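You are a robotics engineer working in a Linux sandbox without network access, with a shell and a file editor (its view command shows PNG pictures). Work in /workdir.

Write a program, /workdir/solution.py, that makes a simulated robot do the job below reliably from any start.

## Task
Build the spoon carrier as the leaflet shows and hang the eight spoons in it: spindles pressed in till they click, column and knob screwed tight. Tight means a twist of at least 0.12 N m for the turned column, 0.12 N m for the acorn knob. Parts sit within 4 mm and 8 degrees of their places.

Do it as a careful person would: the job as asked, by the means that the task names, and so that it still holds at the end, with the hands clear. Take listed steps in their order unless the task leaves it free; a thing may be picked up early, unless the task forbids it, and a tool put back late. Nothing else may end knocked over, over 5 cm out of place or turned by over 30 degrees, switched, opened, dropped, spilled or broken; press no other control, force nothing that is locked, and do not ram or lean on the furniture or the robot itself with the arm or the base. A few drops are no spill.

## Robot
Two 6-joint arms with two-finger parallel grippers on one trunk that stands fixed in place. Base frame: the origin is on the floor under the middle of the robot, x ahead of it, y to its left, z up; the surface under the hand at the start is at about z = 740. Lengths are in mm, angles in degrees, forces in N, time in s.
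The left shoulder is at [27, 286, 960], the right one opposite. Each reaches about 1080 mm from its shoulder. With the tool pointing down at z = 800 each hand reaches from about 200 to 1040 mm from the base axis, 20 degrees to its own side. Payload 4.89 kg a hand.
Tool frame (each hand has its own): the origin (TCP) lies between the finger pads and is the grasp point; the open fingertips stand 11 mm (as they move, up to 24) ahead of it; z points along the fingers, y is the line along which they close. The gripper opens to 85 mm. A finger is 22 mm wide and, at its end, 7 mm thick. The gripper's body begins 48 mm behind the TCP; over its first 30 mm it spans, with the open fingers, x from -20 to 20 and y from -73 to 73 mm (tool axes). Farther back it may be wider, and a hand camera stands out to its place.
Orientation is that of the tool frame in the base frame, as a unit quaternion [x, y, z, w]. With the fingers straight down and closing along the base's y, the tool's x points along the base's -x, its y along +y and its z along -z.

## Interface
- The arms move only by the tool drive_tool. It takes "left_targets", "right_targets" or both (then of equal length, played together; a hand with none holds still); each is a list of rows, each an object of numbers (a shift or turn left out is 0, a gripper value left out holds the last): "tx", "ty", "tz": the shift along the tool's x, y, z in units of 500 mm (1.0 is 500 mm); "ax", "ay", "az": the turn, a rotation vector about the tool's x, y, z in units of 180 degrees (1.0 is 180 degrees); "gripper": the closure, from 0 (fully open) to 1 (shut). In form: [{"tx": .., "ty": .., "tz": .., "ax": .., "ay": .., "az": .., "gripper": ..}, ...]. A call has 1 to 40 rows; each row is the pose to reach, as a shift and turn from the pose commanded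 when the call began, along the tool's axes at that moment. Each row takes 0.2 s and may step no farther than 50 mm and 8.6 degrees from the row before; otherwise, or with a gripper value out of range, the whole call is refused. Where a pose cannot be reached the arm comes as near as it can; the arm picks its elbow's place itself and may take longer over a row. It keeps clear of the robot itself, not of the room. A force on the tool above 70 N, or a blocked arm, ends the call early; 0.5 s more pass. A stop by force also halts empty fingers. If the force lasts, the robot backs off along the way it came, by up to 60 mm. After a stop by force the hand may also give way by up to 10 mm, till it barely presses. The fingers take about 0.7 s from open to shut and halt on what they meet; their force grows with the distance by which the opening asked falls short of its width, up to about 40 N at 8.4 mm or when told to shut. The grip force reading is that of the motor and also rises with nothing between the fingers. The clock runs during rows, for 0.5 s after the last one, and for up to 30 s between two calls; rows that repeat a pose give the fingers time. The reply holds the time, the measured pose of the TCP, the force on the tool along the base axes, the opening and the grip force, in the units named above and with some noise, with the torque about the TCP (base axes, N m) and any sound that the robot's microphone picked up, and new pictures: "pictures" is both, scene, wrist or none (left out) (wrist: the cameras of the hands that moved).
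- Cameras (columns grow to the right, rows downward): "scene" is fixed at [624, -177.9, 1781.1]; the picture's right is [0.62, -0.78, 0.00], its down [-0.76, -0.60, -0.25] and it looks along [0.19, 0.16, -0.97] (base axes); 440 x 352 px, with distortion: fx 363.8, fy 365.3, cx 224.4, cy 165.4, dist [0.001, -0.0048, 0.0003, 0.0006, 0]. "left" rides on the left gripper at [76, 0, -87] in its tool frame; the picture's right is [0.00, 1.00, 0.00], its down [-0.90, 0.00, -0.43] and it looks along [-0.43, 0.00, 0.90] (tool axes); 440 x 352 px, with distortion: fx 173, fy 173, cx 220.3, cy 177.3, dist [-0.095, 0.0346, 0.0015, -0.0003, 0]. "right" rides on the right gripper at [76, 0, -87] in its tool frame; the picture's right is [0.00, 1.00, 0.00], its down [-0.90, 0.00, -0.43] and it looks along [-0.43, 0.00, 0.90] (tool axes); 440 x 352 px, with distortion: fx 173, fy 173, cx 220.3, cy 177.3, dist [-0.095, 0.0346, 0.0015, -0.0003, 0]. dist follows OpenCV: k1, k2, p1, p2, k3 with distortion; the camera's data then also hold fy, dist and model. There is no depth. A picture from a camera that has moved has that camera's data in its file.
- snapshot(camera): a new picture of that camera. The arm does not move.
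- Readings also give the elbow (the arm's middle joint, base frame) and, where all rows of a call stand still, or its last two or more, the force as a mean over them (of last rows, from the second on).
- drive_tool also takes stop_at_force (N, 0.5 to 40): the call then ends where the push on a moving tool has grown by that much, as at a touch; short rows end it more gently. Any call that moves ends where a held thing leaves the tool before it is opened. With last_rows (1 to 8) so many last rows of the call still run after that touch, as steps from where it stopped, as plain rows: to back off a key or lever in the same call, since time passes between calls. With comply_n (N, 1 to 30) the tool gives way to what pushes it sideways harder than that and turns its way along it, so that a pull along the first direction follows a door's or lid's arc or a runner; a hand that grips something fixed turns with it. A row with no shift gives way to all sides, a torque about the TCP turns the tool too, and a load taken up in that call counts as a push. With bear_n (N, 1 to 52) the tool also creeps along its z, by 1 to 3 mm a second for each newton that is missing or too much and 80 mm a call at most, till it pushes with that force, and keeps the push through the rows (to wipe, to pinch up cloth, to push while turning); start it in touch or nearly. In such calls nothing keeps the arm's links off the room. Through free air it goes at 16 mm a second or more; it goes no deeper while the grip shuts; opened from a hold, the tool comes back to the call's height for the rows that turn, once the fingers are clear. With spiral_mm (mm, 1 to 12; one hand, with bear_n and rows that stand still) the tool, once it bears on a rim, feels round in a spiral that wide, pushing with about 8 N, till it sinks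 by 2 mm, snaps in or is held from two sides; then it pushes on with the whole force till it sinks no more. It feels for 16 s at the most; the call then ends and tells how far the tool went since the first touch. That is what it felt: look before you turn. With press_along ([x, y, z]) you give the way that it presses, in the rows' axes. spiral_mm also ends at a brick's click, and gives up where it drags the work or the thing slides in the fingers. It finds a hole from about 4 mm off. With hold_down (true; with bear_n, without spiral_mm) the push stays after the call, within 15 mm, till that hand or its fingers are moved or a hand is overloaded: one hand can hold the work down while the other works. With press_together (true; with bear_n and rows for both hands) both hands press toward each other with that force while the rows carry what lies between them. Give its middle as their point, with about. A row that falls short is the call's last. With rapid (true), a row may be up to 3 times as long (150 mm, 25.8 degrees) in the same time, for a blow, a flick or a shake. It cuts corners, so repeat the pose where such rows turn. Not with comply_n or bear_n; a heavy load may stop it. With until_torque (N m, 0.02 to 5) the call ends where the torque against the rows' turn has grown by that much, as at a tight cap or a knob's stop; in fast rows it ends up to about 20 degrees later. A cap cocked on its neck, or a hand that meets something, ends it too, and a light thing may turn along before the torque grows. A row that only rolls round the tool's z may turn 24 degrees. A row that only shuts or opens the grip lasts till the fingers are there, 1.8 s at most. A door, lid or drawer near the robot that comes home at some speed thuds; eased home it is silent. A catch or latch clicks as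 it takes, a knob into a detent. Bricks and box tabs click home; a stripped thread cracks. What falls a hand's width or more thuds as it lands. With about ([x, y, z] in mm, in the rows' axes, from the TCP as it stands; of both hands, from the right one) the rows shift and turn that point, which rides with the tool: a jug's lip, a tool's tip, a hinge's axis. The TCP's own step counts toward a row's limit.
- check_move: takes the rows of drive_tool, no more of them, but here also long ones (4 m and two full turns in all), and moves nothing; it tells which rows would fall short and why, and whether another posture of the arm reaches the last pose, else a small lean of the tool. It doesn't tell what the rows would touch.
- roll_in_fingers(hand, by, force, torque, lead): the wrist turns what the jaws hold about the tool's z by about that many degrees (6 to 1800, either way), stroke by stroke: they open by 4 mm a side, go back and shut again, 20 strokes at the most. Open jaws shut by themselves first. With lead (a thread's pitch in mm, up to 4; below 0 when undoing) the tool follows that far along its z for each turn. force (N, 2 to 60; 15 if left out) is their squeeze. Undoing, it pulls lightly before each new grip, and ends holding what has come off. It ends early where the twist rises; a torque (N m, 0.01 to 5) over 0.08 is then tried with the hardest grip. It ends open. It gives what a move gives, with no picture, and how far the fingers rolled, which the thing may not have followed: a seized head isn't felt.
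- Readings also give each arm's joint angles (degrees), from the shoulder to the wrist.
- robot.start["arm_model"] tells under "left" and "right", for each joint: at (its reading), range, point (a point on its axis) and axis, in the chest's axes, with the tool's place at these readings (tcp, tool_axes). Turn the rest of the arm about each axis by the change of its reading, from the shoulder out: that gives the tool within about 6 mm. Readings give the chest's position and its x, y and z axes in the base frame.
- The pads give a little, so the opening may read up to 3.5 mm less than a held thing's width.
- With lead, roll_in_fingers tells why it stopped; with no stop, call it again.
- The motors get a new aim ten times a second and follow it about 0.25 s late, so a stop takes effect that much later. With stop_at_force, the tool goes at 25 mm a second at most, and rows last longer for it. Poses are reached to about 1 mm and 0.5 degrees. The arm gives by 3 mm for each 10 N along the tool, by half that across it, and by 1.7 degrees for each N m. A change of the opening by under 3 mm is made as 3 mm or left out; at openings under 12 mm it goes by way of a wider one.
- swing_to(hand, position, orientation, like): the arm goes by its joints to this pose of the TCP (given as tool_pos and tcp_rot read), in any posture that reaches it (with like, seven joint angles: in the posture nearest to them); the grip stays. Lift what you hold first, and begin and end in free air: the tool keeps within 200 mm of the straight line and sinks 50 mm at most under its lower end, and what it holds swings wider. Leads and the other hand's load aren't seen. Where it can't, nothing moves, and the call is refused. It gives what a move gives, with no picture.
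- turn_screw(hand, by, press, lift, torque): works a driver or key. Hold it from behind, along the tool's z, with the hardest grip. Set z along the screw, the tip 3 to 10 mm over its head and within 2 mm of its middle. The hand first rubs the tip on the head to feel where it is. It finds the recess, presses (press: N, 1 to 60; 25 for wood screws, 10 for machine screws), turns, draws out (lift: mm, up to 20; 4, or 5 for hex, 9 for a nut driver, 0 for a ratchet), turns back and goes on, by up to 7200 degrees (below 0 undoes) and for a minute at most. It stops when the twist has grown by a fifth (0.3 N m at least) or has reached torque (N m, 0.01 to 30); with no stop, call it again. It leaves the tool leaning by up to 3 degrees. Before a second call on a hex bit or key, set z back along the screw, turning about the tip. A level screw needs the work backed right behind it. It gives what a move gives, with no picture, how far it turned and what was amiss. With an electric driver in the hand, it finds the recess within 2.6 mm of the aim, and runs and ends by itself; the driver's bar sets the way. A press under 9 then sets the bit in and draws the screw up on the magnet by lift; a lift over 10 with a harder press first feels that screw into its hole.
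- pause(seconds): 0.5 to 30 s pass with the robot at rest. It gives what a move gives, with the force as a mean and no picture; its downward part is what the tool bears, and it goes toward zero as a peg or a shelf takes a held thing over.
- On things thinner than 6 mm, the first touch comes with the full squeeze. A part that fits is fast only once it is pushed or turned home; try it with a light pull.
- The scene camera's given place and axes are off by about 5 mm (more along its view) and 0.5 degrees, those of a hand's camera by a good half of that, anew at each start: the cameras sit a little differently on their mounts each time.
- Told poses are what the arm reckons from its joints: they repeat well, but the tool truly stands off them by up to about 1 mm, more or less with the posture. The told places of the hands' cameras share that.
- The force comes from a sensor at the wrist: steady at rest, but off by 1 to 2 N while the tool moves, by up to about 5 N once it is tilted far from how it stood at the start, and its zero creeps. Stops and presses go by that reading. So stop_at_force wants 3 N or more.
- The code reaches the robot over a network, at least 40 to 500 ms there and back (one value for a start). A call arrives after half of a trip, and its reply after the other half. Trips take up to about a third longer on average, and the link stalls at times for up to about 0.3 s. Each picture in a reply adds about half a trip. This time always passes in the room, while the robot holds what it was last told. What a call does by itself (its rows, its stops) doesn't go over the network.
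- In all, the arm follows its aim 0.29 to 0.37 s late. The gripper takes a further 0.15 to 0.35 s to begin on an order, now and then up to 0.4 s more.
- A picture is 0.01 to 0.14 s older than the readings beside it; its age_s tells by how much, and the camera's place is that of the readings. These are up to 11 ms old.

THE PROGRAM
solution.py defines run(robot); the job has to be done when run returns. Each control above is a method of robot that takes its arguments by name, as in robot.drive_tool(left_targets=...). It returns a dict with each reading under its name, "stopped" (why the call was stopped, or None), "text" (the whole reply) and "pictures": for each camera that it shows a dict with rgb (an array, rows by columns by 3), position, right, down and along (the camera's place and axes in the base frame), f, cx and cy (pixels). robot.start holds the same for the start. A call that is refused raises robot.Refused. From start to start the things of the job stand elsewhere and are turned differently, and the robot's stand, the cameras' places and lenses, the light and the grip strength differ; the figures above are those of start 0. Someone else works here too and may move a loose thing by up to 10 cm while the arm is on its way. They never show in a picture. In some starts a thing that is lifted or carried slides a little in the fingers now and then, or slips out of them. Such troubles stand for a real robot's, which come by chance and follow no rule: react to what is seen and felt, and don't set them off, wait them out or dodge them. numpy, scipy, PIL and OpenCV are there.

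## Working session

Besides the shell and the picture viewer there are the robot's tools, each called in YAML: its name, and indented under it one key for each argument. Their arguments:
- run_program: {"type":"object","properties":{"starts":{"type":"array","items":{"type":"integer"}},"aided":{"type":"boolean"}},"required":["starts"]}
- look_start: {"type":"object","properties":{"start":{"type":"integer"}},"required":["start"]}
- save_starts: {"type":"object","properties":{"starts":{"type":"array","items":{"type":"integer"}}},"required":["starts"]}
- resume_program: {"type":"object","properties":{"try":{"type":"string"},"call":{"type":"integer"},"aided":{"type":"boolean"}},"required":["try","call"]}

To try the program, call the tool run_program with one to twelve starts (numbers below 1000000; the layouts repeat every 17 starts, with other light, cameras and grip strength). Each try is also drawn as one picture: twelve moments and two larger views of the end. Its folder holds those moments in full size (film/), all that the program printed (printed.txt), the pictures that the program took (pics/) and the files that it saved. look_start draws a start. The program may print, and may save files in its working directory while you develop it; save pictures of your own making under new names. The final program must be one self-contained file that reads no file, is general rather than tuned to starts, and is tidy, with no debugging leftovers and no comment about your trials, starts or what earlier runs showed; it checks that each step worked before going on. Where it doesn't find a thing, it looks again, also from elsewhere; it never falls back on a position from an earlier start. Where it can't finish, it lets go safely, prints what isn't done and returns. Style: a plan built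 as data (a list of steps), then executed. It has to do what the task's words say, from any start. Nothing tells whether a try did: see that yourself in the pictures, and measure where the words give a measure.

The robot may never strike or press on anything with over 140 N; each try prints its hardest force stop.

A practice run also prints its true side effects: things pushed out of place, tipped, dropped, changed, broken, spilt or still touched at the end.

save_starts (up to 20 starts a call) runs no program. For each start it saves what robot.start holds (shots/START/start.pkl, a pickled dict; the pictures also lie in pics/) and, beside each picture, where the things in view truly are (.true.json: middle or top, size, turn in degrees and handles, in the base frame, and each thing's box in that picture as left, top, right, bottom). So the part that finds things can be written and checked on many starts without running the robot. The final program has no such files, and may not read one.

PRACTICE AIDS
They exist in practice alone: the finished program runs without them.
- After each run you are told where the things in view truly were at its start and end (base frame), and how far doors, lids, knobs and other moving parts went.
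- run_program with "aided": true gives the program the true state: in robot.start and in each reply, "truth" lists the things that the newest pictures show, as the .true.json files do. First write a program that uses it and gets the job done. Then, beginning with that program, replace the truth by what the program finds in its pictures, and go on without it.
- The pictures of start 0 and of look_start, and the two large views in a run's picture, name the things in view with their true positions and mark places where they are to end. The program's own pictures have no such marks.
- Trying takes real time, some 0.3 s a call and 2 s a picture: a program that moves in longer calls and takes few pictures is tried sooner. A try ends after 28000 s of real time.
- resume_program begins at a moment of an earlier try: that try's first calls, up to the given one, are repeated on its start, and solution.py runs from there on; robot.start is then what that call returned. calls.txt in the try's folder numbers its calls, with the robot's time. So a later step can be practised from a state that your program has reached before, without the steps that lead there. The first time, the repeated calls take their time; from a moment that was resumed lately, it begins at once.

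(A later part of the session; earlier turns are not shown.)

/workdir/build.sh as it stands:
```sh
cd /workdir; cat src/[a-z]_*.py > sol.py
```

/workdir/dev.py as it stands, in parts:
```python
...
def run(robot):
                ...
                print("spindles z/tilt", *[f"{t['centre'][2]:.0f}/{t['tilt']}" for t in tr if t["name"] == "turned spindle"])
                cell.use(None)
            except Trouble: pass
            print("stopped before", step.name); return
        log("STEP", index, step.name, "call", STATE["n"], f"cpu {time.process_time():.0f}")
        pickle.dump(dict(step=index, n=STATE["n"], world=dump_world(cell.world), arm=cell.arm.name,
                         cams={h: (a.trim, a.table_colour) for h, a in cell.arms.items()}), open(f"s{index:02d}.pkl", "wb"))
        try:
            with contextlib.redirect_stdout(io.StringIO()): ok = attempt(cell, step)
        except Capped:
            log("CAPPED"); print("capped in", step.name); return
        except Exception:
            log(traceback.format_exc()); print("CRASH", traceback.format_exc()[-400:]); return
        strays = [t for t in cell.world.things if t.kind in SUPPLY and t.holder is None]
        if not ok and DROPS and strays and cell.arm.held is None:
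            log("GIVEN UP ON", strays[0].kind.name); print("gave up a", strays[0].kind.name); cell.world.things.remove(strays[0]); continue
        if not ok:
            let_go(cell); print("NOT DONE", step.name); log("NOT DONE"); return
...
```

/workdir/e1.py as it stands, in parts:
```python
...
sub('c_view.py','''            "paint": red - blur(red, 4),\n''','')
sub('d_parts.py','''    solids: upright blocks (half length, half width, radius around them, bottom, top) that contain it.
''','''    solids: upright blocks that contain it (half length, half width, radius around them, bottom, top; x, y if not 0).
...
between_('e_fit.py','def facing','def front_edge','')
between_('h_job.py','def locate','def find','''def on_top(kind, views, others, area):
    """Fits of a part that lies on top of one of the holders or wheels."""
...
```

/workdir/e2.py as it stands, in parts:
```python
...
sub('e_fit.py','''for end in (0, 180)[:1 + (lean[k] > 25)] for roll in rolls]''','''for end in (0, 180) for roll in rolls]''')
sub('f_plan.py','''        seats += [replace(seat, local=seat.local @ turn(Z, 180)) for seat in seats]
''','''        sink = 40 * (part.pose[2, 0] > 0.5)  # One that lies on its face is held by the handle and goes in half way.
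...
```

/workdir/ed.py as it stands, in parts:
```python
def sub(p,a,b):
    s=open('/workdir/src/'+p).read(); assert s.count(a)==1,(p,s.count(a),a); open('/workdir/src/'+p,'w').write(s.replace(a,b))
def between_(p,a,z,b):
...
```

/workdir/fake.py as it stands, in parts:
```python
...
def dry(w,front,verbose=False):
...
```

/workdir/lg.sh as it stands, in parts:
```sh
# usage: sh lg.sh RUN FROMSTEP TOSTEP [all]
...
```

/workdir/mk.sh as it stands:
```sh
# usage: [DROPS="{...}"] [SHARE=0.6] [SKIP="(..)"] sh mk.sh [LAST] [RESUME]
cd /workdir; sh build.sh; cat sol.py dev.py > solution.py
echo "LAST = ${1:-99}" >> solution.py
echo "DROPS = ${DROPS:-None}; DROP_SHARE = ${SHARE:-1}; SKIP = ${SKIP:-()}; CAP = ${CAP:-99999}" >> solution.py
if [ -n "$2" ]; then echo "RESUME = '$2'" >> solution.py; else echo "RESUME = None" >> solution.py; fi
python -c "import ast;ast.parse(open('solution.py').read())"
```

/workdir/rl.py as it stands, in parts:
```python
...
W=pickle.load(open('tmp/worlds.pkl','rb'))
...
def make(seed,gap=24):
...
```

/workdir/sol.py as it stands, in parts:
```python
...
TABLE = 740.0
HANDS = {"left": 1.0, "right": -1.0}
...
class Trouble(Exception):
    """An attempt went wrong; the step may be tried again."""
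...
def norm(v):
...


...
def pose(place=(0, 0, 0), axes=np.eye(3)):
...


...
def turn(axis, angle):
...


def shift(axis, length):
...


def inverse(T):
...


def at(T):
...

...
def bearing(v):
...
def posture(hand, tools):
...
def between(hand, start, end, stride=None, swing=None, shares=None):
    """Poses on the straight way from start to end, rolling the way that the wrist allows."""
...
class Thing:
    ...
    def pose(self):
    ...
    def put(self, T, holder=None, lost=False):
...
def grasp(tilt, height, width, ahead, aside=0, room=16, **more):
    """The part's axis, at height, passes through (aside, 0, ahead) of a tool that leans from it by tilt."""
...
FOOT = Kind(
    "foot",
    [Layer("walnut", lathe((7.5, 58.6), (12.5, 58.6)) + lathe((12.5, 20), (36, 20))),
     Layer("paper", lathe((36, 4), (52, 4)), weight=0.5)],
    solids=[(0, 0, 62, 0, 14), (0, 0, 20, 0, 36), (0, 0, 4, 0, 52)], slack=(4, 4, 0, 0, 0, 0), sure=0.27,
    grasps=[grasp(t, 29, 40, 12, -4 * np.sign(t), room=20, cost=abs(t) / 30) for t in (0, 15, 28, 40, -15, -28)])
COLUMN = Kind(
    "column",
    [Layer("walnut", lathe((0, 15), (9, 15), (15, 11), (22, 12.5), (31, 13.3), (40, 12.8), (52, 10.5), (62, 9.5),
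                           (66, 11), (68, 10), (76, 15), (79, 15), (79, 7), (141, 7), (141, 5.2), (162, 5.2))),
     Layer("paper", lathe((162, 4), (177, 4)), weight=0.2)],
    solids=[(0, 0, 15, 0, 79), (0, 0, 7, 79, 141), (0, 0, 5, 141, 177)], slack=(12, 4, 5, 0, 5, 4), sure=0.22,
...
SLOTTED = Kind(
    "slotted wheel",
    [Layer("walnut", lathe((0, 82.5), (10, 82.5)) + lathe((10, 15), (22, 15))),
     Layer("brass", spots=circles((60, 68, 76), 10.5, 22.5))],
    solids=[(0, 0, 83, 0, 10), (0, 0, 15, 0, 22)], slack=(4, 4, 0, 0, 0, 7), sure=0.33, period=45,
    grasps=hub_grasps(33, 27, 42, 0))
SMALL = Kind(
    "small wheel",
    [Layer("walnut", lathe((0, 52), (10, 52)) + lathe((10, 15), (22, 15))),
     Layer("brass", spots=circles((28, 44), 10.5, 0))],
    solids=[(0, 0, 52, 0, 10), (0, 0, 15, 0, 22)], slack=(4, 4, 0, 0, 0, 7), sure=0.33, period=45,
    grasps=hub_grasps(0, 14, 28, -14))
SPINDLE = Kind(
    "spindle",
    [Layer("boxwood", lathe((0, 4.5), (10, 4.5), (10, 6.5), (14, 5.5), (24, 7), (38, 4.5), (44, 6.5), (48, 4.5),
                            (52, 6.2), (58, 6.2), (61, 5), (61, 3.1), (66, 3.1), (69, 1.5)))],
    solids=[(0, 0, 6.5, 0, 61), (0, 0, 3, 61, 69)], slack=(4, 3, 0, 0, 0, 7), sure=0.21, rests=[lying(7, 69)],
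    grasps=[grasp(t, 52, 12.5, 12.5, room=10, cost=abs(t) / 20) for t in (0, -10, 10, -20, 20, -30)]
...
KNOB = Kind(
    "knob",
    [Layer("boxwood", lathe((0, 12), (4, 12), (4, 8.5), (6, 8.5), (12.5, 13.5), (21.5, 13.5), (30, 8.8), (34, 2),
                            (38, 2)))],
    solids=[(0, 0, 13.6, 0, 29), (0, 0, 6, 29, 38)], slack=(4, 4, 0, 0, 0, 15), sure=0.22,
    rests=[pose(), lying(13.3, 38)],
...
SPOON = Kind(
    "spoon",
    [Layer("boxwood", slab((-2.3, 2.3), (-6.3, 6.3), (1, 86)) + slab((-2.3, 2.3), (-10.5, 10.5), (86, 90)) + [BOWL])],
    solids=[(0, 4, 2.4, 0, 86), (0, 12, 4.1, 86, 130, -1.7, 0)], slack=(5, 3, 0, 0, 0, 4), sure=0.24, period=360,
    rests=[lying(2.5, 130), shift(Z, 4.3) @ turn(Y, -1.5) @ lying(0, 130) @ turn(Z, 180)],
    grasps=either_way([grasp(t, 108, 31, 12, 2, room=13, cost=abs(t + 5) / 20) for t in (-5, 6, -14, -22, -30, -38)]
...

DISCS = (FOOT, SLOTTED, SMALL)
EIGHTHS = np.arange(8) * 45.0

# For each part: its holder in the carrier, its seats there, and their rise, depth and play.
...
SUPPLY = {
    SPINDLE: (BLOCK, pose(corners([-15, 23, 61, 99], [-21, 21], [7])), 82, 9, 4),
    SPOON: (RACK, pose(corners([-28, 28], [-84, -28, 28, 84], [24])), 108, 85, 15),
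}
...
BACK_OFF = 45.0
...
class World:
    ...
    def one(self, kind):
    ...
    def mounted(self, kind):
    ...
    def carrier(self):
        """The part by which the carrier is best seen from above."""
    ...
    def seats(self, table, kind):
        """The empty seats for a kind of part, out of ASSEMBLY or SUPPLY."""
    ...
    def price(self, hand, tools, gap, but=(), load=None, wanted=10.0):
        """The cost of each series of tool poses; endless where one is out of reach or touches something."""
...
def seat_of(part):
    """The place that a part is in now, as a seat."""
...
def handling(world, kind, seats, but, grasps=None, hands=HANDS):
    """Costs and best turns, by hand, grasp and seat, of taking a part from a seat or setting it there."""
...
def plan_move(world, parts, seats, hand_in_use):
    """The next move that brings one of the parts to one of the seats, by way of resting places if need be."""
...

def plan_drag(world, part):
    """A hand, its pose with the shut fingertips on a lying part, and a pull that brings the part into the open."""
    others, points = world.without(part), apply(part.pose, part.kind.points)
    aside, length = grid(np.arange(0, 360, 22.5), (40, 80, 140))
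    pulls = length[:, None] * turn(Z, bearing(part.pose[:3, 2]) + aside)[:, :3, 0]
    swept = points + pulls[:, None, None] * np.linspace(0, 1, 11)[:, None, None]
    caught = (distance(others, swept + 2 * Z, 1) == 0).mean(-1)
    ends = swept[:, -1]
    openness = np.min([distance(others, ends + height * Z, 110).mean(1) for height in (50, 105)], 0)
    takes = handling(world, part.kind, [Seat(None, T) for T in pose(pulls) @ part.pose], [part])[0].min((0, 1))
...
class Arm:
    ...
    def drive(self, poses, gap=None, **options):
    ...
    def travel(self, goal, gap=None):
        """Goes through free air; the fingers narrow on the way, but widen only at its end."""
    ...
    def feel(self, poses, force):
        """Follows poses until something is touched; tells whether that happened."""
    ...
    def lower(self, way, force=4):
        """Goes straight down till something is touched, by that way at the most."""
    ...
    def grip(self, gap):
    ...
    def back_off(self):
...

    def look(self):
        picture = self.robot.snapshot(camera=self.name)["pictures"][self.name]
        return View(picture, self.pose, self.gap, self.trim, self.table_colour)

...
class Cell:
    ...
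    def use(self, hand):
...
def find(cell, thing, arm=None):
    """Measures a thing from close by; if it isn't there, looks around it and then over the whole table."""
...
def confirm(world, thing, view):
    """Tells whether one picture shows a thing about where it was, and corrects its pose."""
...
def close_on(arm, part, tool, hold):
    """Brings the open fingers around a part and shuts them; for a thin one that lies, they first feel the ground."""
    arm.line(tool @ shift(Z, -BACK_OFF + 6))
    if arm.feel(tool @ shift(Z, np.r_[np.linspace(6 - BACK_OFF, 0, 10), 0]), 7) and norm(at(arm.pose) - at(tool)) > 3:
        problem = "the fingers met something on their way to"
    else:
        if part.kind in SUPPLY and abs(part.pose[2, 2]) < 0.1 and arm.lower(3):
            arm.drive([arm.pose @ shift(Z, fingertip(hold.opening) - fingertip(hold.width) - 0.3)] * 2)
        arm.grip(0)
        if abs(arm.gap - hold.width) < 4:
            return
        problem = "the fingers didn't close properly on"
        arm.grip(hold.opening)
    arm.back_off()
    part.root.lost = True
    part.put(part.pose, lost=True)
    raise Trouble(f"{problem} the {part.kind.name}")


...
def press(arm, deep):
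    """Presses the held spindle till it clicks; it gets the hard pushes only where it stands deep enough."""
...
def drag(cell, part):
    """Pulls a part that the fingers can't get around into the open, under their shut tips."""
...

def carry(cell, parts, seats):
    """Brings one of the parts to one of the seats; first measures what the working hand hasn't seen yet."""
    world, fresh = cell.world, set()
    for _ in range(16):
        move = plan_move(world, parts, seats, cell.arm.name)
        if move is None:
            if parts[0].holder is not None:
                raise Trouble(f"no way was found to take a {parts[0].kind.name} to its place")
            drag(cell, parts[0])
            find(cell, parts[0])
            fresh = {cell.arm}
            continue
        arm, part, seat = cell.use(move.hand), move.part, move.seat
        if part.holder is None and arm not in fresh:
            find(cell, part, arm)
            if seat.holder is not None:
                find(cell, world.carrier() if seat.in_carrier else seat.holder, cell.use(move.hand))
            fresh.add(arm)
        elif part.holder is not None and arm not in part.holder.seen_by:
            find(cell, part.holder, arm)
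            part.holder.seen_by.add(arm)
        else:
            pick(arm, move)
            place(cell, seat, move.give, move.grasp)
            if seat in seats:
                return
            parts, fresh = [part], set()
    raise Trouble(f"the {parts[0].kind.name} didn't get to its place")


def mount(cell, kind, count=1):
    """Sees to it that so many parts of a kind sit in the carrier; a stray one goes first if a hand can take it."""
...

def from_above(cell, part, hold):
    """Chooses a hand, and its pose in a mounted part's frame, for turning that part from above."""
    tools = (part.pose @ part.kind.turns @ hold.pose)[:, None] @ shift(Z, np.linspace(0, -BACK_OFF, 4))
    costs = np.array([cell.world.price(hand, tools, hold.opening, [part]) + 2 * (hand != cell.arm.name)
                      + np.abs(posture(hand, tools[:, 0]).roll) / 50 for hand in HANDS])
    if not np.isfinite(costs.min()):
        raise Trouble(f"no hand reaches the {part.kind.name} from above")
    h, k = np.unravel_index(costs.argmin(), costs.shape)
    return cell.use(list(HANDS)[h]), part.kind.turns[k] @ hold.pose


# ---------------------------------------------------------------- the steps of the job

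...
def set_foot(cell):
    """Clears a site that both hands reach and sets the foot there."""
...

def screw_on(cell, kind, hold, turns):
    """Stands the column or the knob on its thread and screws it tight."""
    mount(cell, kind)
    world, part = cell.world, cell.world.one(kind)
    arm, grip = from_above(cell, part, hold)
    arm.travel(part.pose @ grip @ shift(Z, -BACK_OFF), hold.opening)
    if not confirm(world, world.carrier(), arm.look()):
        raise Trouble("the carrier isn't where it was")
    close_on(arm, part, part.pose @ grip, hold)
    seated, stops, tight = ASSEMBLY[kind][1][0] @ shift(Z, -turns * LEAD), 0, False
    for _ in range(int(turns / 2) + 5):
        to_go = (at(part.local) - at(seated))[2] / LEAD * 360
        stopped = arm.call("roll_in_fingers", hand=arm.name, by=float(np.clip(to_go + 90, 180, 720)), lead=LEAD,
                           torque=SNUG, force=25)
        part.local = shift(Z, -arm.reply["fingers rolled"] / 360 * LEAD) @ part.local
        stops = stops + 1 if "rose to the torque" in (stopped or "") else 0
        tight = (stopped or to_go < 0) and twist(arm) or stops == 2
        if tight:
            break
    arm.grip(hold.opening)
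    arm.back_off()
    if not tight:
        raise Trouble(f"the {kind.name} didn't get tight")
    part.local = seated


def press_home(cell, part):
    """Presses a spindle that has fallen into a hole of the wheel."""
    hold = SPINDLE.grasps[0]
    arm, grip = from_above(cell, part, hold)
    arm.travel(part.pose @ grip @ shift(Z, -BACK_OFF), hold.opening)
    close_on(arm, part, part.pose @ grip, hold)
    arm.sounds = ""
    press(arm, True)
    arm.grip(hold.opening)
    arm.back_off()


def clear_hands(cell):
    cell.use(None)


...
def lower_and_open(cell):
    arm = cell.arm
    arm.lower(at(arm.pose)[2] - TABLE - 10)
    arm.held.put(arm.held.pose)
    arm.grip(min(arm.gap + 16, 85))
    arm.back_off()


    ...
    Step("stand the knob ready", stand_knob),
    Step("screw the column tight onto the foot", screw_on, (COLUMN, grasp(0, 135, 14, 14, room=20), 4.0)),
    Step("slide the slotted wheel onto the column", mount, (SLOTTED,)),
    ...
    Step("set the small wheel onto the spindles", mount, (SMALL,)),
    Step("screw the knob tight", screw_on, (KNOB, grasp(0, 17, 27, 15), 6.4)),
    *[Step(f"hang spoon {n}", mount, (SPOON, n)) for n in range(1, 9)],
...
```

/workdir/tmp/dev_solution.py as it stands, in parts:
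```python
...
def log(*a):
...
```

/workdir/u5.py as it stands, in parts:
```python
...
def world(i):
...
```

```bash
cd /workdir; export OMP_NUM_THREADS=1; cat > r2.py <<'EOF'
import glob,re,numpy as np
for f in sorted(glob.glob('runs/0[23]*/log.txt')+glob.glob('runs/04*/log.txt')):
    txt=open(f).read()
    if 'DEVDROP' in txt: continue
    step=None;t=0;slip=False;out=[]
    for l in txt.split('\n'):
        if l.startswith('STEP'): step=l.split()[1]
        m=re.match(r'  \d+ (\d+)s',l)
        if m: t=m[1]
        if 'slipped' in l: slip=True
        m=re.match(r'FIND (.*?) [-\d.]+ moved \[(.*?)\]',l)
        if m:
            d=np.array(m[2].split(),float)
            if np.hypot(*d[:2])>25 and not slip: out.append(f'{m[1]} step{step} {t}s {np.hypot(*d[:2]):.0f}')
            slip=False
    print(f.split('/')[1],'last',step,out) if out else None
print(len(glob.glob('runs/0[23]*/log.txt')+glob.glob('runs/04*/log.txt')))
EOF
python r2.py
```

```text
025_start36 last 11 ['slotted wheel step3 837s 85']
027_start64 last 10 ['column step2 124s 70']
027_start66 last 11 ['spindle step11 896s 125', 'spindle step11 1131s 190']
040_start5012 last 23 ['knob step14 866s 98']
040_start5031 last 23 ['foot step1 90s 86', 'spoon step21 1394s 106']
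98
```

```bash
cd /workdir; export OMP_NUM_THREADS=1; cat > r1.py <<'EOF'
import rl,fake,sol,pickle
from sol import *
np.set_printoptions(precision=1,suppress=True,linewidth=170)
w=rl.make(101)
sol.ATTEMPTS=1
PM=sol.plan_move
def pm(world,parts,seats,h):
    m=PM(world,parts,seats,h)
    if m is None and parts[0].kind is SPOON:
        print('part',parts[0].middle,'seat',at(seats[0].pose),bearing(at(seats[0].pose)-world.site))
        print('take',handling(world,SPOON,[seat_of(parts[0])],parts)[0][...,0])
        print('give',handling(world,SPOON,seats,parts)[0][...,0])
    return m
sol.plan_move=pm
fake.dry(w,rl.W[0][-1][1])
EOF
python r1.py
```

```text
part [ 918.6 -340.5  829.2] seat [762.1  79.1 778.5] 5.768881447930724
take [[inf inf inf inf inf inf inf inf inf inf inf inf inf inf inf inf inf inf inf inf inf inf inf inf inf inf inf inf inf inf inf inf inf inf inf inf inf inf inf inf inf
  inf inf inf inf inf inf inf inf inf inf inf inf inf inf inf inf inf inf inf inf inf inf inf inf inf inf inf inf inf inf inf inf inf inf inf inf inf inf inf inf inf
  inf inf inf inf inf inf inf inf inf inf]
 [0.1 inf 0.3 0.5 0.7 0.9 2.2 1.9 1.7 1.4 inf inf inf inf inf inf inf inf inf inf inf inf inf inf inf inf inf inf inf inf inf inf inf inf inf inf inf inf inf inf inf
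  inf inf inf inf inf 2.5 inf 2.7 2.9 3.1 3.3 4.5 4.3 4.1 4.  inf inf inf inf inf inf inf inf inf inf inf inf inf inf inf inf inf inf inf inf inf inf inf inf inf inf
  inf inf inf inf inf inf inf inf inf inf]]
give [[2.4 inf 2.  inf inf inf inf inf inf inf inf inf inf inf inf inf inf inf inf inf inf inf inf inf inf inf inf inf inf inf inf inf inf inf inf inf inf inf inf inf inf
  inf inf inf inf inf inf inf 3.5 inf inf inf inf inf inf inf inf inf inf inf inf inf inf inf inf inf inf inf inf inf inf inf inf inf inf inf inf inf inf inf inf inf
  inf inf inf inf inf inf inf inf inf inf]
 [inf inf inf inf inf inf inf inf inf inf inf inf inf inf inf inf inf inf inf inf inf inf inf inf inf inf inf inf inf inf inf inf inf inf inf inf inf inf inf inf inf
  inf inf inf inf inf inf inf inf inf inf inf inf inf inf inf inf inf inf inf inf inf inf inf inf inf inf inf inf inf inf inf inf inf inf inf inf inf inf inf inf inf
  inf inf inf inf inf inf inf inf inf inf]]
While trying to hang spoon 8: no way was found to take a spoon to its place.
FAIL [692.  72.] 1120s 71pics cpu53 foo>:l0/0/0 kno>:r11/1/1 kno>:r5/1/0 col:l4/0/0 slo:l0/0/0 spi:l1/0/0 spi:l0/0/0 spi:l0/0/0 spi:l1/0/0 spi:l1/0/0 spi:l3/1/1 spi:l3/1/1 spi:l3/1/2 sma:r3/1/1 kno:l0/0/0 spo:r0/3/1 spo:r0/3/1 spo:r8/2/2 spo:r8/2/2 spo:r9/1/1 spo:r3/1/1 spo>:r9/1/2 spo>:l10/2/2 spo:l8/2/2
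```

```bash
cd /workdir; export OMP_NUM_THREADS=1; cat > tmp/e.py <<'EOF'
from ed import *
sub('d_parts.py','''DISCS = (FOOT, SLOTTED, SMALL)
''','''DISCS = (FOOT, SLOTTED, SMALL)
FROM_ABOVE = {COLUMN: grasp(0, 135, 14, 14, room=20), KNOB: KNOB.grasps[0], SPINDLE: SPINDLE.grasps[0]}
''')
sub('f_plan.py','''def plan_drag(world, part):
''','''def plan_turn(world, parts, seats, hand_in_use):
    """An angle by which to turn the carrier so that a hand gets one of the parts to one of its seats."""
    foot = world.one(FOOT)
    before = foot.local
    for angle in (-90, 90, -135):
        try:
            foot.local = before @ turn(Z, angle)
            if plan_move(world, parts, seats, hand_in_use):
                return angle
        finally:
            foot.local = before


def plan_drag(world, part):
''')
sub('g_arm.py','''    def look(self):
''','''    def release(self, gap):
        self.grip(gap)
        self.back_off()

    def look(self):
''')
sub('h_job.py','''            arm.grip(hold.opening)
            arm.back_off()
            return
''','''            return arm.release(hold.opening)
''')
between_('h_job.py','def carry(cell, parts, seats):','        arm, part, seat = cell.use','''def grip_in_carrier(cell, part):
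    """Shuts the better placed hand on a mounted part, from above and with room to roll; returns its arm."""
    world, hold = cell.world, FROM_ABOVE[part.kind]
    tools = (part.pose @ part.kind.turns @ hold.pose)[:, None] @ shift(Z, np.linspace(0, -BACK_OFF, 4))
    costs = np.array([world.price(hand, tools, hold.opening, [part]) + 2 * (hand != cell.arm.name)
                      + np.abs(posture(hand, tools[:, 0]).roll) / 50 for hand in HANDS])
    if not np.isfinite(costs.min()):
        raise Trouble(f"no hand reaches the {part.kind.name} from above")
    h, k = np.unravel_index(costs.argmin(), costs.shape)
    arm = cell.use(list(HANDS)[h])
    arm.travel(tools[k, -1], hold.opening)
    if not confirm(world, world.carrier(), arm.look()):
        raise Trouble("the carrier isn't where it was")
    close_on(arm, part, part.pose @ part.kind.turns[k] @ hold.pose, hold)
    return arm


def move_carrier(cell, angle=0):
    """Lifts the carrier a little by the part that was screwed on last, and sets it on its site, turned by an angle."""
    world, foot = cell.world, cell.world.one(FOOT)
    part = (world.mounted(KNOB) or world.mounted(COLUMN))[0]
    arm = grip_in_carrier(cell, part)
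    start = arm.pose
    goal = pose(world.site + 5 * Z) @ turn(Z, angle) @ pose(-at(foot.pose)) @ start
    arm.drive([shift(Z, 5) @ start] * 2)
    arm.feel([*between(arm.name, arm.pose, goal, 5, 4), goal, goal], 12)
    foot.put(pose(at(arm.pose) * (1, 1, 0)) @ turn(Z, bearing((arm.pose @ inverse(start))[:3, 0]))
             @ pose(at(start) * (-1, -1, 0)) @ foot.pose)
    arm.lower(8)
    arm.release(FROM_ABOVE[part.kind].opening)
    find(cell, world.carrier())


def make_way(cell, parts, seats):
    """For when no hand can bring a part to a seat: turns the carrier, or else drags the part into the open."""
    part = parts[0]
    angle = part.kind in SUPPLY and seats[0].in_carrier and plan_turn(cell.world, parts, seats, cell.arm.name)
    if angle:
        move_carrier(cell, angle)
    elif part.holder is None:
        drag(cell, part)
        find(cell, part)
    else:
        raise Trouble(f"no way was found to take a {part.kind.name} to its place")


def carry(cell, parts, seats):
    """Brings one of the parts to one of the seats; first measures what the working hand hasn't seen yet."""
    world, kind, fresh = cell.world, parts[0].kind, set()
    for _ in range(16):
        if any(seat.in_carrier for seat in seats) and norm(at(world.one(FOOT).pose) - world.site) > 25:
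            if kind is COLUMN:
                set_foot(cell)
            elif kind is not KNOB:
                move_carrier(cell)
            fresh = fresh if kind is KNOB else set()
        move = plan_move(world, parts, seats, cell.arm.name)
        if move is None:
            make_way(cell, parts, seats)
            fresh = {cell.arm}
            continue
''')
sub('h_job.py','''the {parts[0].kind.name} didn't get''','''the {kind.name} didn't get''')
between_('h_job.py','def from_above(','# ---------------------------------------------------------------- the steps','')
between_('h_job.py','def screw_on(','    seated, stops, tight','''def screw_on(cell, kind, turns):
    """Stands the column or the knob on its thread and screws it tight."""
    mount(cell, kind)
    part = cell.world.one(kind)
    arm = grip_in_carrier(cell, part)
''')
sub('h_job.py','''    arm.grip(hold.opening)
    arm.back_off()
    if not tight''','''    arm.release(FROM_ABOVE[kind].opening)
    if not tight''')
between_('h_job.py','    hold = SPINDLE.grasps[0]','def clear_hands','''    arm = grip_in_carrier(cell, part)
    arm.sounds = ""
    press(arm, True)
    arm.release(FROM_ABOVE[SPINDLE].opening)


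''')
sub('h_job.py','''    arm.grip(min(arm.gap + 16, 85))
    arm.back_off()
''','''    arm.release(min(arm.gap + 16, 85))
''')
sub('h_job.py','(COLUMN, grasp(0, 135, 14, 14, room=20), 4.0)','(COLUMN, 4.0)')
sub('h_job.py','(KNOB, grasp(0, 17, 27, 15), 6.4)','(KNOB, 6.4)')
EOF
PYTHONPATH=. python tmp/e.py; sh build.sh; awk 'length>120' sol.py; python sigcheck.py | grep -v " top$"; python r1.py 2>&1 | tail -1
```

```text
OK [692.  72.] 1187s 76pics cpu59 foo>:l0/0/0 kno>:r11/1/1 kno>:r5/1/0 col:l4/0/0 slo:l0/0/0 spi:l1/0/0 spi:l0/0/0 spi:l0/0/0 spi:l1/0/0 spi:l1/0/0 spi:l3/1/1 spi:l3/1/1 spi:l3/1/2 sma:r3/1/1 kno:l0/0/0 spo:r0/3/1 spo:r0/3/1 spo:r8/2/2 spo:r8/2/2 spo:r9/1/1 spo:r3/1/1 spo>:r9/1/2 spo>:l10/2/2 spo:l8/2/2 spo:r3/1/1
```

```bash
cd /workdir; export OMP_NUM_THREADS=1; cat > tmp/e.py <<'EOF'
from ed import *
between_('h_job.py','''    foot.put(pose(at(arm.pose) * (1, 1, 0))''','''    arm.release(FROM_ABOVE[part.kind].opening)
    find(cell, world.carrier())''','''    arm.lower(8)
    T = arm.pose @ inverse(start) @ foot.pose
    foot.put(pose((*at(T)[:2], TABLE)) @ turn(Z, bearing(T[:3, 0])))
''')
sub('h_job.py','''def make_way(''','''def keep_site(cell, kind):
    """Before a part goes on, brings the carrier back if it was moved; tells whether it did so."""
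    world = cell.world
    # While the knob is missing, the small wheel leaves nothing to lift the carrier by.
    if kind is KNOB or norm(at(world.one(FOOT).pose) - world.site) < 25:
        return False
    (set_foot if kind is COLUMN else move_carrier)(cell)
    return True


def make_way(''')
between_('h_job.py','''        if any(seat.in_carrier for seat in seats) and norm''','''        move = plan_move(world, parts, seats, cell.arm.name)
        if move is None''','''        if any(seat.in_carrier for seat in seats) and keep_site(cell, kind):
            fresh = set()
''')
sub('h_job.py','''            fresh = {cell.arm}
''','''            fresh = set()
''')
s=open('dev.py').read()
s=s.replace('''        try:
            with contextlib.redirect_stdout''','''        if index in HOOKS:
            try: log("HOOK", HOOKS[index]); exec(HOOKS[index], globals(), dict(cell=cell, w=cell.world))
            except Trouble: pass
        try:
            with contextlib.redirect_stdout''')
open('dev.py','w').write(s)
s=open('mk.sh').read()
s=s.replace('CAP = ${CAP:-99999}"','CAP = ${CAP:-99999}; HOOKS = dict(${HOOKS:-})"')
open('mk.sh','w').write(s)
EOF
PYTHONPATH=. python tmp/e.py; HOOKS="[(4,'w.site=w.site+(45,-30,0)'),(11,'w.site=w.site-(45,-30,0)'),(21,'move_carrier(cell,-90)'),(22,'move_carrier(cell,90)')]" sh mk.sh; tail -3 solution.py; awk 'length>120' sol.py; python sigcheck.py | grep -v " top$"; python fake.py 13 | cut -c1-200
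```

```text
LAST = 99
DROPS = None; DROP_SHARE = 1; SKIP = (); CAP = 99999; HOOKS = dict([(4,'w.site=w.site+(45,-30,0)'),(11,'w.site=w.site-(45,-30,0)'),(21,'move_carrier(cell,-90)'),(22,'move_carrier(cell,90)')])
RESUME = None
13 OK [692.  56.] 1088s 66pics cpu54 foo>:l0/0/0 kno>:l14/1/1 kno>:l8/0/0 col:l4/0/0 slo:l0/0/0 spi:l0/0/0 spi:l0/0/0 spi:l0/0/0 spi:l0/0/0 spi:l0/0/0 spi:l0/0/0 spi:l0/0/0 spi:l3/1/2 sma:l0/0/0 kno:l
```

run_program:
  starts: [132,143,144]
  aided: true

```text
start 132: the program ran to its end; ended at 1504 s after 531 calls; force stops 0; side effects: none; picture: runs/043_start132/film.png
truly, at the start (base frame, mm): round foot middle [776.0, 86.0, 766.0], turned 96.0 degrees; slotted wheel middle [703.0, 564.0, 751.0], turned 155.0 degrees; small wheel middle [751.0, 260.0, 751.0], turned 154.0 degrees; boxwood spoon middle [800.0, -111.0, 829.0], turned -72.0 degrees; boxwood spoon middle [818.0, -164.0, 829.0], turned -72.0 degrees; boxwood spoon middle [835.0, -217.0, 829.0], turned -72.0 degrees; boxwood spoon middle [853.0, -271.0, 829.0], turned -72.0 degrees; boxwood spoon middle [853.0, -93.0, 829.0], turned -72.0 degrees; boxwood spoon middle [871.0, -147.0, 829.0], turned -72.0 degrees; boxwood spoon middle [888.0, -200.0, 829.0], turned -72.0 degrees; boxwood spoon middle [906.0, -253.0, 829.0], turned -72.0 degrees; turned column middle [909.0, 482.0, 761.0], turned 30.0 degrees; acorn knob middle [925.0, 23.0, 753.0], turned -54.0 degrees; turned spindle middle [884.0, 358.0, 781.0], turned -96.0 degrees; turned spindle middle [880.0, 320.0, 781.0], turned -96.0 degrees; turned spindle middle [876.0, 282.0, 781.0], turned -96.0 degrees
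truly, at the end (base frame, mm): round foot middle [691.0, 57.0, 766.0], turned 72.0 degrees; slotted wheel middle [691.0, 56.0, 865.0], turned -177.0 degrees; small wheel middle [692.0, 57.0, 927.0], turned 138.0 degrees; boxwood spoon middle [738.0, 107.0, 844.0], turned 137.0 degrees; boxwood spoon middle [620.0, 52.0, 844.0], turned -87.0 degrees; boxwood spoon middle [695.0, -15.0, 843.0], turned 2.0 degrees; boxwood spoon middle [644.0, 3.0, 843.0], turned -42.0 degrees; boxwood spoon middle [762.0, 59.0, 844.0], turned 93.0 degrees; boxwood spoon middle [687.0, 127.0, 844.0], turned -177.0 degrees; boxwood spoon middle [743.0, 8.0, 844.0], turned 49.0 degrees; boxwood spoon middle [639.0, 102.0, 844.0], turned -132.0 degrees; turned column middle [691.0, 57.0, 865.0], turned 106.0 degrees; acorn knob middle [691.0, 57.0, 958.0], turned 32.0 degrees; turned spindle middle [709.0, 19.0, 890.0], turned 122.0 degrees; turned spindle middle [652.0, 70.0, 890.0], turned -29.0 degrees; turned spindle middle [673.0, 93.0, 890.0], turned -162.0 degrees
DONE 1504.4

start 143: the program ran to its end; ended at 1550 s after 551 calls; force stops 0; side effects: none; picture: runs/043_start143/film.png
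truly, at the start (base frame, mm): round foot middle [848.0, 12.0, 766.0], turned -79.0 degrees; slotted wheel middle [722.0, 309.0, 751.0], turned 178.0 degrees; small wheel middle [698.0, -31.0, 751.0], turned -89.0 degrees; boxwood spoon middle [777.0, -203.0, 829.0], turned -75.0 degrees; boxwood spoon middle [791.0, -258.0, 829.0], turned -75.0 degrees; boxwood spoon middle [806.0, -312.0, 829.0], turned -75.0 degrees; boxwood spoon middle [820.0, -366.0, 829.0], turned -75.0 degrees; boxwood spoon middle [831.0, -189.0, 829.0], turned -75.0 degrees; boxwood spoon middle [846.0, -243.0, 829.0], turned -75.0 degrees; boxwood spoon middle [860.0, -297.0, 829.0], turned -75.0 degrees; boxwood spoon middle [874.0, -352.0, 829.0], turned -75.0 degrees; turned column middle [756.0, 137.0, 755.0], turned -3.0 degrees; acorn knob middle [884.0, -95.0, 753.0], turned 161.0 degrees; turned spindle middle [907.0, 296.0, 781.0], turned -97.0 degrees; turned spindle middle [902.0, 259.0, 781.0], turned -97.0 degrees; turned spindle middle [897.0, 221.0, 781.0], turned -97.0 degrees
truly, at the end (base frame, mm): round foot middle [699.0, -7.0, 766.0], turned 92.0 degrees; slotted wheel middle [699.0, -8.0, 865.0], turned 39.0 degrees; small wheel middle [700.0, -7.0, 927.0], turned -51.0 degrees; boxwood spoon middle [707.0, 61.0, 844.0], turned 174.0 degrees; boxwood spoon middle [744.0, -63.0, 844.0], turned 39.0 degrees; boxwood spoon middle [630.0, 0.0, 844.0], turned -94.0 degrees; boxwood spoon middle [645.0, -54.0, 844.0], turned -52.0 degrees; boxwood spoon middle [755.0, 36.0, 844.0], turned 129.0 degrees; boxwood spoon middle [770.0, -16.0, 844.0], turned 84.0 degrees; boxwood spoon middle [655.0, 45.0, 844.0], turned -141.0 degrees; boxwood spoon middle [693.0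, -79.0, 844.0], turned -6.0 degrees; turned column middle [699.0, -7.0, 865.0], turned -45.0 degrees; acorn knob middle [699.0, -7.0, 958.0], turned 83.0 degrees; turned spindle middle [711.0, -47.0, 890.0], turned 114.0 degrees; turned spindle middle [739.0, 4.0, 890.0], turned -81.0 degrees; turned spindle middle [680.0, -44.0, 890.0], turned -109.0 degrees
DONE 1549.5

start 144: the program ran to its end; ended at 1562 s after 578 calls; force stops 0; side effects: none; picture: runs/043_start144/film.png
truly, at the start (base frame, mm): round foot middle [947.0, 19.0, 766.0], turned -78.0 degrees; slotted wheel middle [717.0, 314.0, 751.0], turned 153.0 degrees; small wheel middle [715.0, 41.0, 751.0], turned 37.0 degrees; boxwood spoon middle [776.0, -198.0, 829.0], turned -71.0 degrees; boxwood spoon middle [794.0, -251.0, 829.0], turned -71.0 degrees; boxwood spoon middle [812.0, -304.0, 829.0], turned -71.0 degrees; boxwood spoon middle [830.0, -357.0, 829.0], turned -71.0 degrees; boxwood spoon middle [829.0, -179.0, 829.0], turned -71.0 degrees; boxwood spoon middle [847.0, -232.0, 829.0], turned -71.0 degrees; boxwood spoon middle [865.0, -285.0, 829.0], turned -71.0 degrees; boxwood spoon middle [883.0, -338.0, 829.0], turned -71.0 degrees; turned column middle [1004.0, 239.0, 755.0], turned -24.0 degrees; acorn knob middle [737.0, -75.0, 753.0], turned -42.0 degrees; turned spindle middle [903.0, 264.0, 781.0], turned -94.0 degrees; turned spindle middle [901.0, 227.0, 781.0], turned -94.0 degrees; turned spindle middle [899.0, 189.0, 781.0], turned -94.0 degrees
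truly, at the end (base frame, mm): round foot middle [694.0, 58.0, 766.0], turned -34.0 degrees; slotted wheel middle [693.0, 58.0, 865.0], turned 177.0 degrees; small wheel middle [694.0, 58.0, 927.0], turned 42.0 degrees; boxwood spoon middle [745.0, 105.0, 844.0], turned 132.0 degrees; boxwood spoon middle [698.0, 128.0, 844.0], turned 175.0 degrees; boxwood spoon middle [622.0, 60.0, 844.0], turned -93.0 degrees; boxwood spoon middle [640.0, 11.0, 844.0], turned -48.0 degrees; boxwood spoon middle [762.0, 53.0, 844.0], turned 87.0 degrees; boxwood spoon middle [739.0, 5.0, 844.0], turned 42.0 degrees; boxwood spoon middle [646.0, 110.0, 843.0], turned -138.0 degrees; boxwood spoon middle [689.0, -13.0, 844.0], turned -3.0 degrees; turned column middle [694.0, 58.0, 865.0], turned 24.0 degrees; acorn knob middle [694.0, 58.0, 958.0], turned -142.0 degrees; turned spindle middle [676.0, 21.0, 890.0], turned -108.0 degrees; turned spindle middle [711.0, 95.0, 890.0], turned -155.0 degrees; turned spindle middle [732.0, 71.0, 890.0], turned -23.0 degrees
DONE 1561.8
```

```bash
cd /workdir; for r in 132 143 144; do echo == $r; grep -h "^STEP\|TROUBLE\|HOOK\|^FIND foot\|^FIND slotted\|PICK foot" runs/043_start$r/log.txt | grep -v "^STEP [5-9] \|^STEP 1[5-9]" | sed -e 's/ call.*//' | cut -c1-150; done; sh lg.sh 043_start143 21 22 all | head -22; sh lg.sh 043_start143 11 12 all | head -18
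```

```text
== 132
STEP 0 find the parts
STEP 1 set the foot where both hands reach it
FIND foot 0.56 moved [ 0.6 -1.5  0. ] 0.0deg err [ 0.7 -1.6  0. ] tilt 0/0
PICK foot right grasp 0 [776.7  84.4 766. ] -> [692.  56. 740.] None
STEP 2 stand the knob ready
STEP 3 screw the column tight onto the foot
FIND foot 0.53 moved [-0.7  1.4  0. ] 0.3deg err [-0.3  0.6  0. ] tilt 0/0
STEP 4 slide the slotted wheel onto the column
HOOK w.site=w.site+(45,-30,0)
FIND foot 0.46 moved [ 0.7 -0.1  0. ] 0.0deg err [1.3 0.4 0. ] tilt 0/0
FIND slotted wheel 0.98 moved [-0.2  0.9  0. ] 0.0deg err [1.1 0.4 0. ] tilt 0/0 dyaw 0.5
FIND foot 0.51 moved [-0.2  0.2  0. ] 0.0deg err [1.1 0.6 0. ] tilt 0/0
STEP 10 press in spindle 6
STEP 11 press in spindle 7
HOOK w.site=w.site-(45,-30,0)
FIND slotted wheel 0.93 moved [-0.2 -1.2  0. ] 0.3deg err [ 0.9 -0.2  0.5] tilt 0/0 dyaw -0.4
STEP 12 press in spindle 8
STEP 13 set the small wheel onto the spindles
FIND slotted wheel 0.92 moved [-0.7  0.6  0. ] 1.2deg err [-0.1  0.6  0.5] tilt 0/0 dyaw -0.6
STEP 14 screw the knob tight
FIND slotted wheel 0.82 moved [0.8 0.3 0. ] 0.2deg err [0.7 0.8 0.5] tilt 0/0 dyaw -0.8
STEP 20 hang spoon 6
STEP 21 hang spoon 7
HOOK move_carrier(cell,-90)
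FIND slotted wheel 0.85 moved [0.7 0.5 0. ] 2.2deg err [0.8 0.9 0.5] tilt 0/0 dyaw 0.1
STEP 22 hang spoon 8
HOOK move_carrier(cell,90)
FIND slotted wheel 0.78 moved [-1.5  0.8  0. ] 0.7deg err [0.9 1.1 0.5] tilt 0/0 dyaw 0.1
STEP 23 take the hands away
== 143
STEP 0 find the parts
STEP 1 set the foot where both hands reach it
FIND foot 0.55 moved [ 0.8 -0.5  0. ] 0.0deg err [ 1.3 -2.   0. ] tilt 0/0
PICK foot right grasp 0 [849.3  10.  766. ] -> [700.  -8. 740.] None
STEP 2 stand the knob ready
STEP 3 screw the column tight onto the foot
FIND foot 0.54 moved [-1.3 -0.1  0. ] 0.1deg err [-0.2  0.7  0. ] tilt 0/0
TROUBLE the column didn't get tight < _run_module_as_main _run_code <module> run attempt screw_on
TROUBLE the carrier isn't where it was < _run_module_as_main _run_code <module> run attempt screw_on grip_in_carrier
FIND foot 0.32 moved [-21.6  -5.4   0. ] 0.0deg err [0.7 0.7 0. ] tilt 0/0
STEP 4 slide the slotted wheel onto the column
HOOK w.site=w.site+(45,-30,0)
FIND foot 0.45 moved [ 0.5 -0.2  0. ] 0.0deg err [ 1.  -0.3  0. ] tilt 0/0
FIND slotted wheel 0.98 moved [-0.7  0.8  0. ] 0.1deg err [ 0.1 -0.   0. ] tilt 0/0 dyaw -0.2
FIND foot 0.48 moved [-0.4  0.3  0. ] 0.0deg err [ 0.6 -0.   0. ] tilt 0/0
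STEP 10 press in spindle 6
STEP 11 press in spindle 7
HOOK w.site=w.site-(45,-30,0)
FIND slotted wheel 0.92 moved [ 0.7 -0.1  0. ] 0.5deg err [-0.  -0.   0.5] tilt 0/0 dyaw -0.3
STEP 12 press in spindle 8
STEP 13 set the small wheel onto the spindles
FIND slotted wheel 0.84 moved [ 2.6 -2.1  0. ] 0.4deg err [ 1.9 -1.7  0.5] tilt 0/0 dyaw -0.1
STEP 14 screw the knob tight
FIND slotted wheel 0.71 moved [-0.2  0.1  0. ] 0.2deg err [ 1.7 -1.7  0.5] tilt 0/0 dyaw -0.3
STEP 20 hang spoon 6
STEP 21 hang spoon 7
HOOK move_carrier(cell,-90)
FIND slotted wheel 0.7 moved [ 2.2 -1.8  0. ] 0.2deg err [ 1.9 -1.5  0.5] tilt 0/0 dyaw -0.1
STEP 22 hang spoon 8
HOOK move_carrier(cell,90)
FIND slotted wheel 0.85 moved [-1.1 -1.7  0. ] 1.0deg err [-0.  -1.5  0.5] tilt 0/0 dyaw -0.3
STEP 23 take the hands away
== 144
STEP 0 find the parts
STEP 1 set the foot where both hands reach it
FIND foot 0.53 moved [-1.  -0.4  0. ] 0.0deg err [-1.6  0.2  0. ] tilt 0/0
PICK foot right grasp 5 [945.4  19.2 766. ] -> [692.  56. 740.] None
STEP 2 stand the knob ready
TROUBLE the knob slipped out of the fingers < carry pick2 pick line arrive drive
STEP 3 screw the column tight onto the foot
FIND foot 0.55 moved [1.2 1.7 0. ] 0.3deg err [-0.9  0.9  0. ] tilt 0/0
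STEP 4 slide the slotted wheel onto the column
HOOK w.site=w.site+(45,-30,0)
FIND foot 0.45 moved [ 1.2 -0.6  0. ] 0.0deg err [ 1.9 -0.4  0. ] tilt 0/0
FIND slotted wheel 0.96 moved [-0.   0.2  0. ] 0.2deg err [1.1 0.3 0. ] tilt 0/0 dyaw -0.1
FIND foot 0.47 moved [0.  0.5 0. ] 0.0deg err [1.9 0.1 0. ] tilt 0/0
STEP 10 press in spindle 6
STEP 11 press in spindle 7
HOOK w.site=w.site-(45,-30,0)
FIND slotted wheel 0.94 moved [0.8 0.1 0. ] 0.8deg err [ 1.2 -0.5  0.5] tilt 0/0 dyaw 0.3
STEP 12 press in spindle 8
STEP 13 set the small wheel onto the spindles
FIND slotted wheel 0.84 moved [-2.7 -1.5  0. ] 4.4deg err [-1.1  0.2  0.5] tilt 0/0 dyaw -0.4
STEP 14 screw the knob tight
FIND slotted wheel 0.76 moved [ 0.2 -1.3  0. ] 1.8deg err [-0.9 -0.   0.5] tilt 0/0 dyaw 0.4
STEP 20 hang spoon 6
STEP 21 hang spoon 7
HOOK move_carrier(cell,-90)
FIND slotted wheel 0.83 moved [ 0.3 -1.2  0. ] 2.8deg err [0.7 0.4 0.5] tilt 0/0 dyaw -0.1
STEP 22 hang spoon 8
HOOK move_carrier(cell,90)
FIND slotted wheel 0.77 moved [0.9 1.8 0. ] 0.2deg err [ 0.6 -0.3  0.5] tilt 0/0 dyaw -0.3
STEP 23 take the hands away
STEP 21 hang spoon 7 call 489 cpu 60
HOOK move_carrier(cell,-90)
 490 1420s r drive 14 [ 701.6 -8. 1015.6] lean0 F [-0.5 1.7 -0.1] Tz0.04 gap 44.4
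CONFIRM slotted wheel [0.84] moved [ 0.2 -0.8 0. ] 0.8deg err [ 1.3 -1.7 0.5] tilt 0/0 dyaw -0.4
 492 1422s r drive 2 [ 701.3 -10.1 1010.2] lean0 F [-0.6 1.3 0.3] Tz0.05 gap 44.4
 493 1425s r drive 11 {sf7} [701.2 -9.7 971.3] lean0 F [-0.2 1.7 -0.8] Tz0.06 gap 44.4
 494 1427s r drive 1 [700.6 -8.6 971.4] lean0 F [-2. 3.3 0. ] Tz0.07 gap 26.4
 495 1428s r drive 2 [701.5 -9.8 972.6] lean0 F [ -0.8 1.5 -10.9] Tz0.04 gap 26.4
 496 1433s r drive 21 {sf12} [701.1 -7.8 976.3] lean0 F [ -0.5 0.3 -10.2] Tz0.05 gap 26.4
 497 1435s r drive 4 {sf12} [701.2 -7.2 976.1] lean0 F [ -0.1 1. -10.1] Tz0.03 gap 26.4
 498 1437s r drive 5 {sf4} [701.5 -6.5 971.4] lean0 F [-0.4 3.5 -2.9] Tz0.07 gap 26.4
 499 1438s r drive 1 [701.1 -6.7 971.5] lean0 F [-0.6 2. 0.3] Tz0.06 gap 42.8
 500 1440s r drive 4 [ 701.5 -6.8 1016.6] lean0 F [-0.6 1.3 -0.4] Tz0.03 gap 42.8
 501 1442s r drive 7 [735.6 -41.8 970. ] lean3 F [ 0.1 1.3 -1. ] Tz0.05 gap 42.8
 502 1444s r drive 1 [735.9 -41.8 969.9] lean3 F [-0.2 1.7 -0.2] Tz0.05 gap 85.2
 504 1447s r drive 6 [693.7 -99.7 989.6] lean31 F [-1. 1.3 0.2] Tz-0.08 gap 85.2
 locate slotted wheel [702.9 -7.5 865.5] tilt 0 0.70 
FIND slotted wheel 0.7 moved [ 2.2 -1.8 0. ] 0.2deg err [ 1.9 -1.5 0.5] tilt 0/0 dyaw -0.1
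PICK spoon right grasp 2 [ 806.6 -311.2 829.2] -> [709.1 62.7 778.5] slotted wheel
 506 1451s r drive 14 [ 794.6 -314.4 927.1] lean14 F [-0.4 0.9 -0.4] Tz0.01 gap 44.0
CONFIRM spoon rack [0.36] kid err [0.9 0.7 0.2] tilt 0/0 yaw 15,0/-75.0 xz 0.0
 508 1453s r drive 2 [ 796.6 -314.2 922.3] lean14 F [-0.2 1.1 0.4] Tz0.02 gap 44.0
STEP 11 press in spindle 7 call 283 cpu 41
HOOK w.site=w.site-(45,-30,0)
 284 813s l drive 8 [747.4 -39.5 970.5] lean0 F [-0.6 0.3 1.5] Tz-0.02 gap 22.0
 285 814s l drive 1 [747.6 -39.5 970.4] lean0 F [-0.3 0.2 1.6] Tz-0.01 gap 34.0
CONFIRM slotted wheel [0.89] moved [-0.1 0.4 0. ] 0.5deg err [0.4 0. 0.5] tilt 0/0 dyaw -0.8
 287 816s l drive 2 [747.2 -38.6 963.8] lean0 F [-0.4 0. 1.3] Tz0.00 gap 34.0
 288 819s l drive 11 {sf7} [747.7 -39.4 924.7] lean0 F [-0.3 0. 1.8] Tz0.00 gap 34.0
 289 820s l drive 1 [747.8 -39.2 924.8] lean0 F [0.2 0.6 1.6] Tz0.01 gap 13.6
 290 821s l drive 2 [747.8 -39.4 926.6] lean1 F [-0.3 -0.2 -7.6] Tz0.00 gap 13.6
 291 825s l drive 14 {sf12} [700.3 -8.3 932.9] lean0 F [-0.1 -0.4 -7.4] Tz-0.01 gap 13.6
 292 827s l drive 5 {sf4} [701. -8.2 925. ] lean1 F [-0.9 -0.3 -6.8] Tz0.01 gap 13.6
 293 828s l drive 1 [700.9 -8.3 925.1] lean0 F [-0.8 -0.1 1.5] Tz0.00 gap 34.4
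 294 830s l drive 4 [700.2 -7.3 969.6] lean0 F [-0.1 -0.6 1.1] Tz-0.01 gap 34.4
 295 832s l drive 7 [735.9 -44.7 969.5] lean3 F [-0.5 -0.1 1.4] Tz0.00 gap 34.4
 296 834s l drive 1 [736. -44.5 969.6] lean3 F [-0.7 0.1 1.4] Tz-0.01 gap 85.2
 298 836s l drive 6 [709.1 -85.9 950.6] lean31 F [0.1 0.2 3.1] Tz0.00 gap 85.2
 locate slotted wheel [701. -8. 865.5] tilt 0 0.92 
FIND slotted wheel 0.92 moved [ 0.7 -0.1 0. ] 0.5deg err [-0. -0. 0.5] tilt 0/0 dyaw -0.3
```

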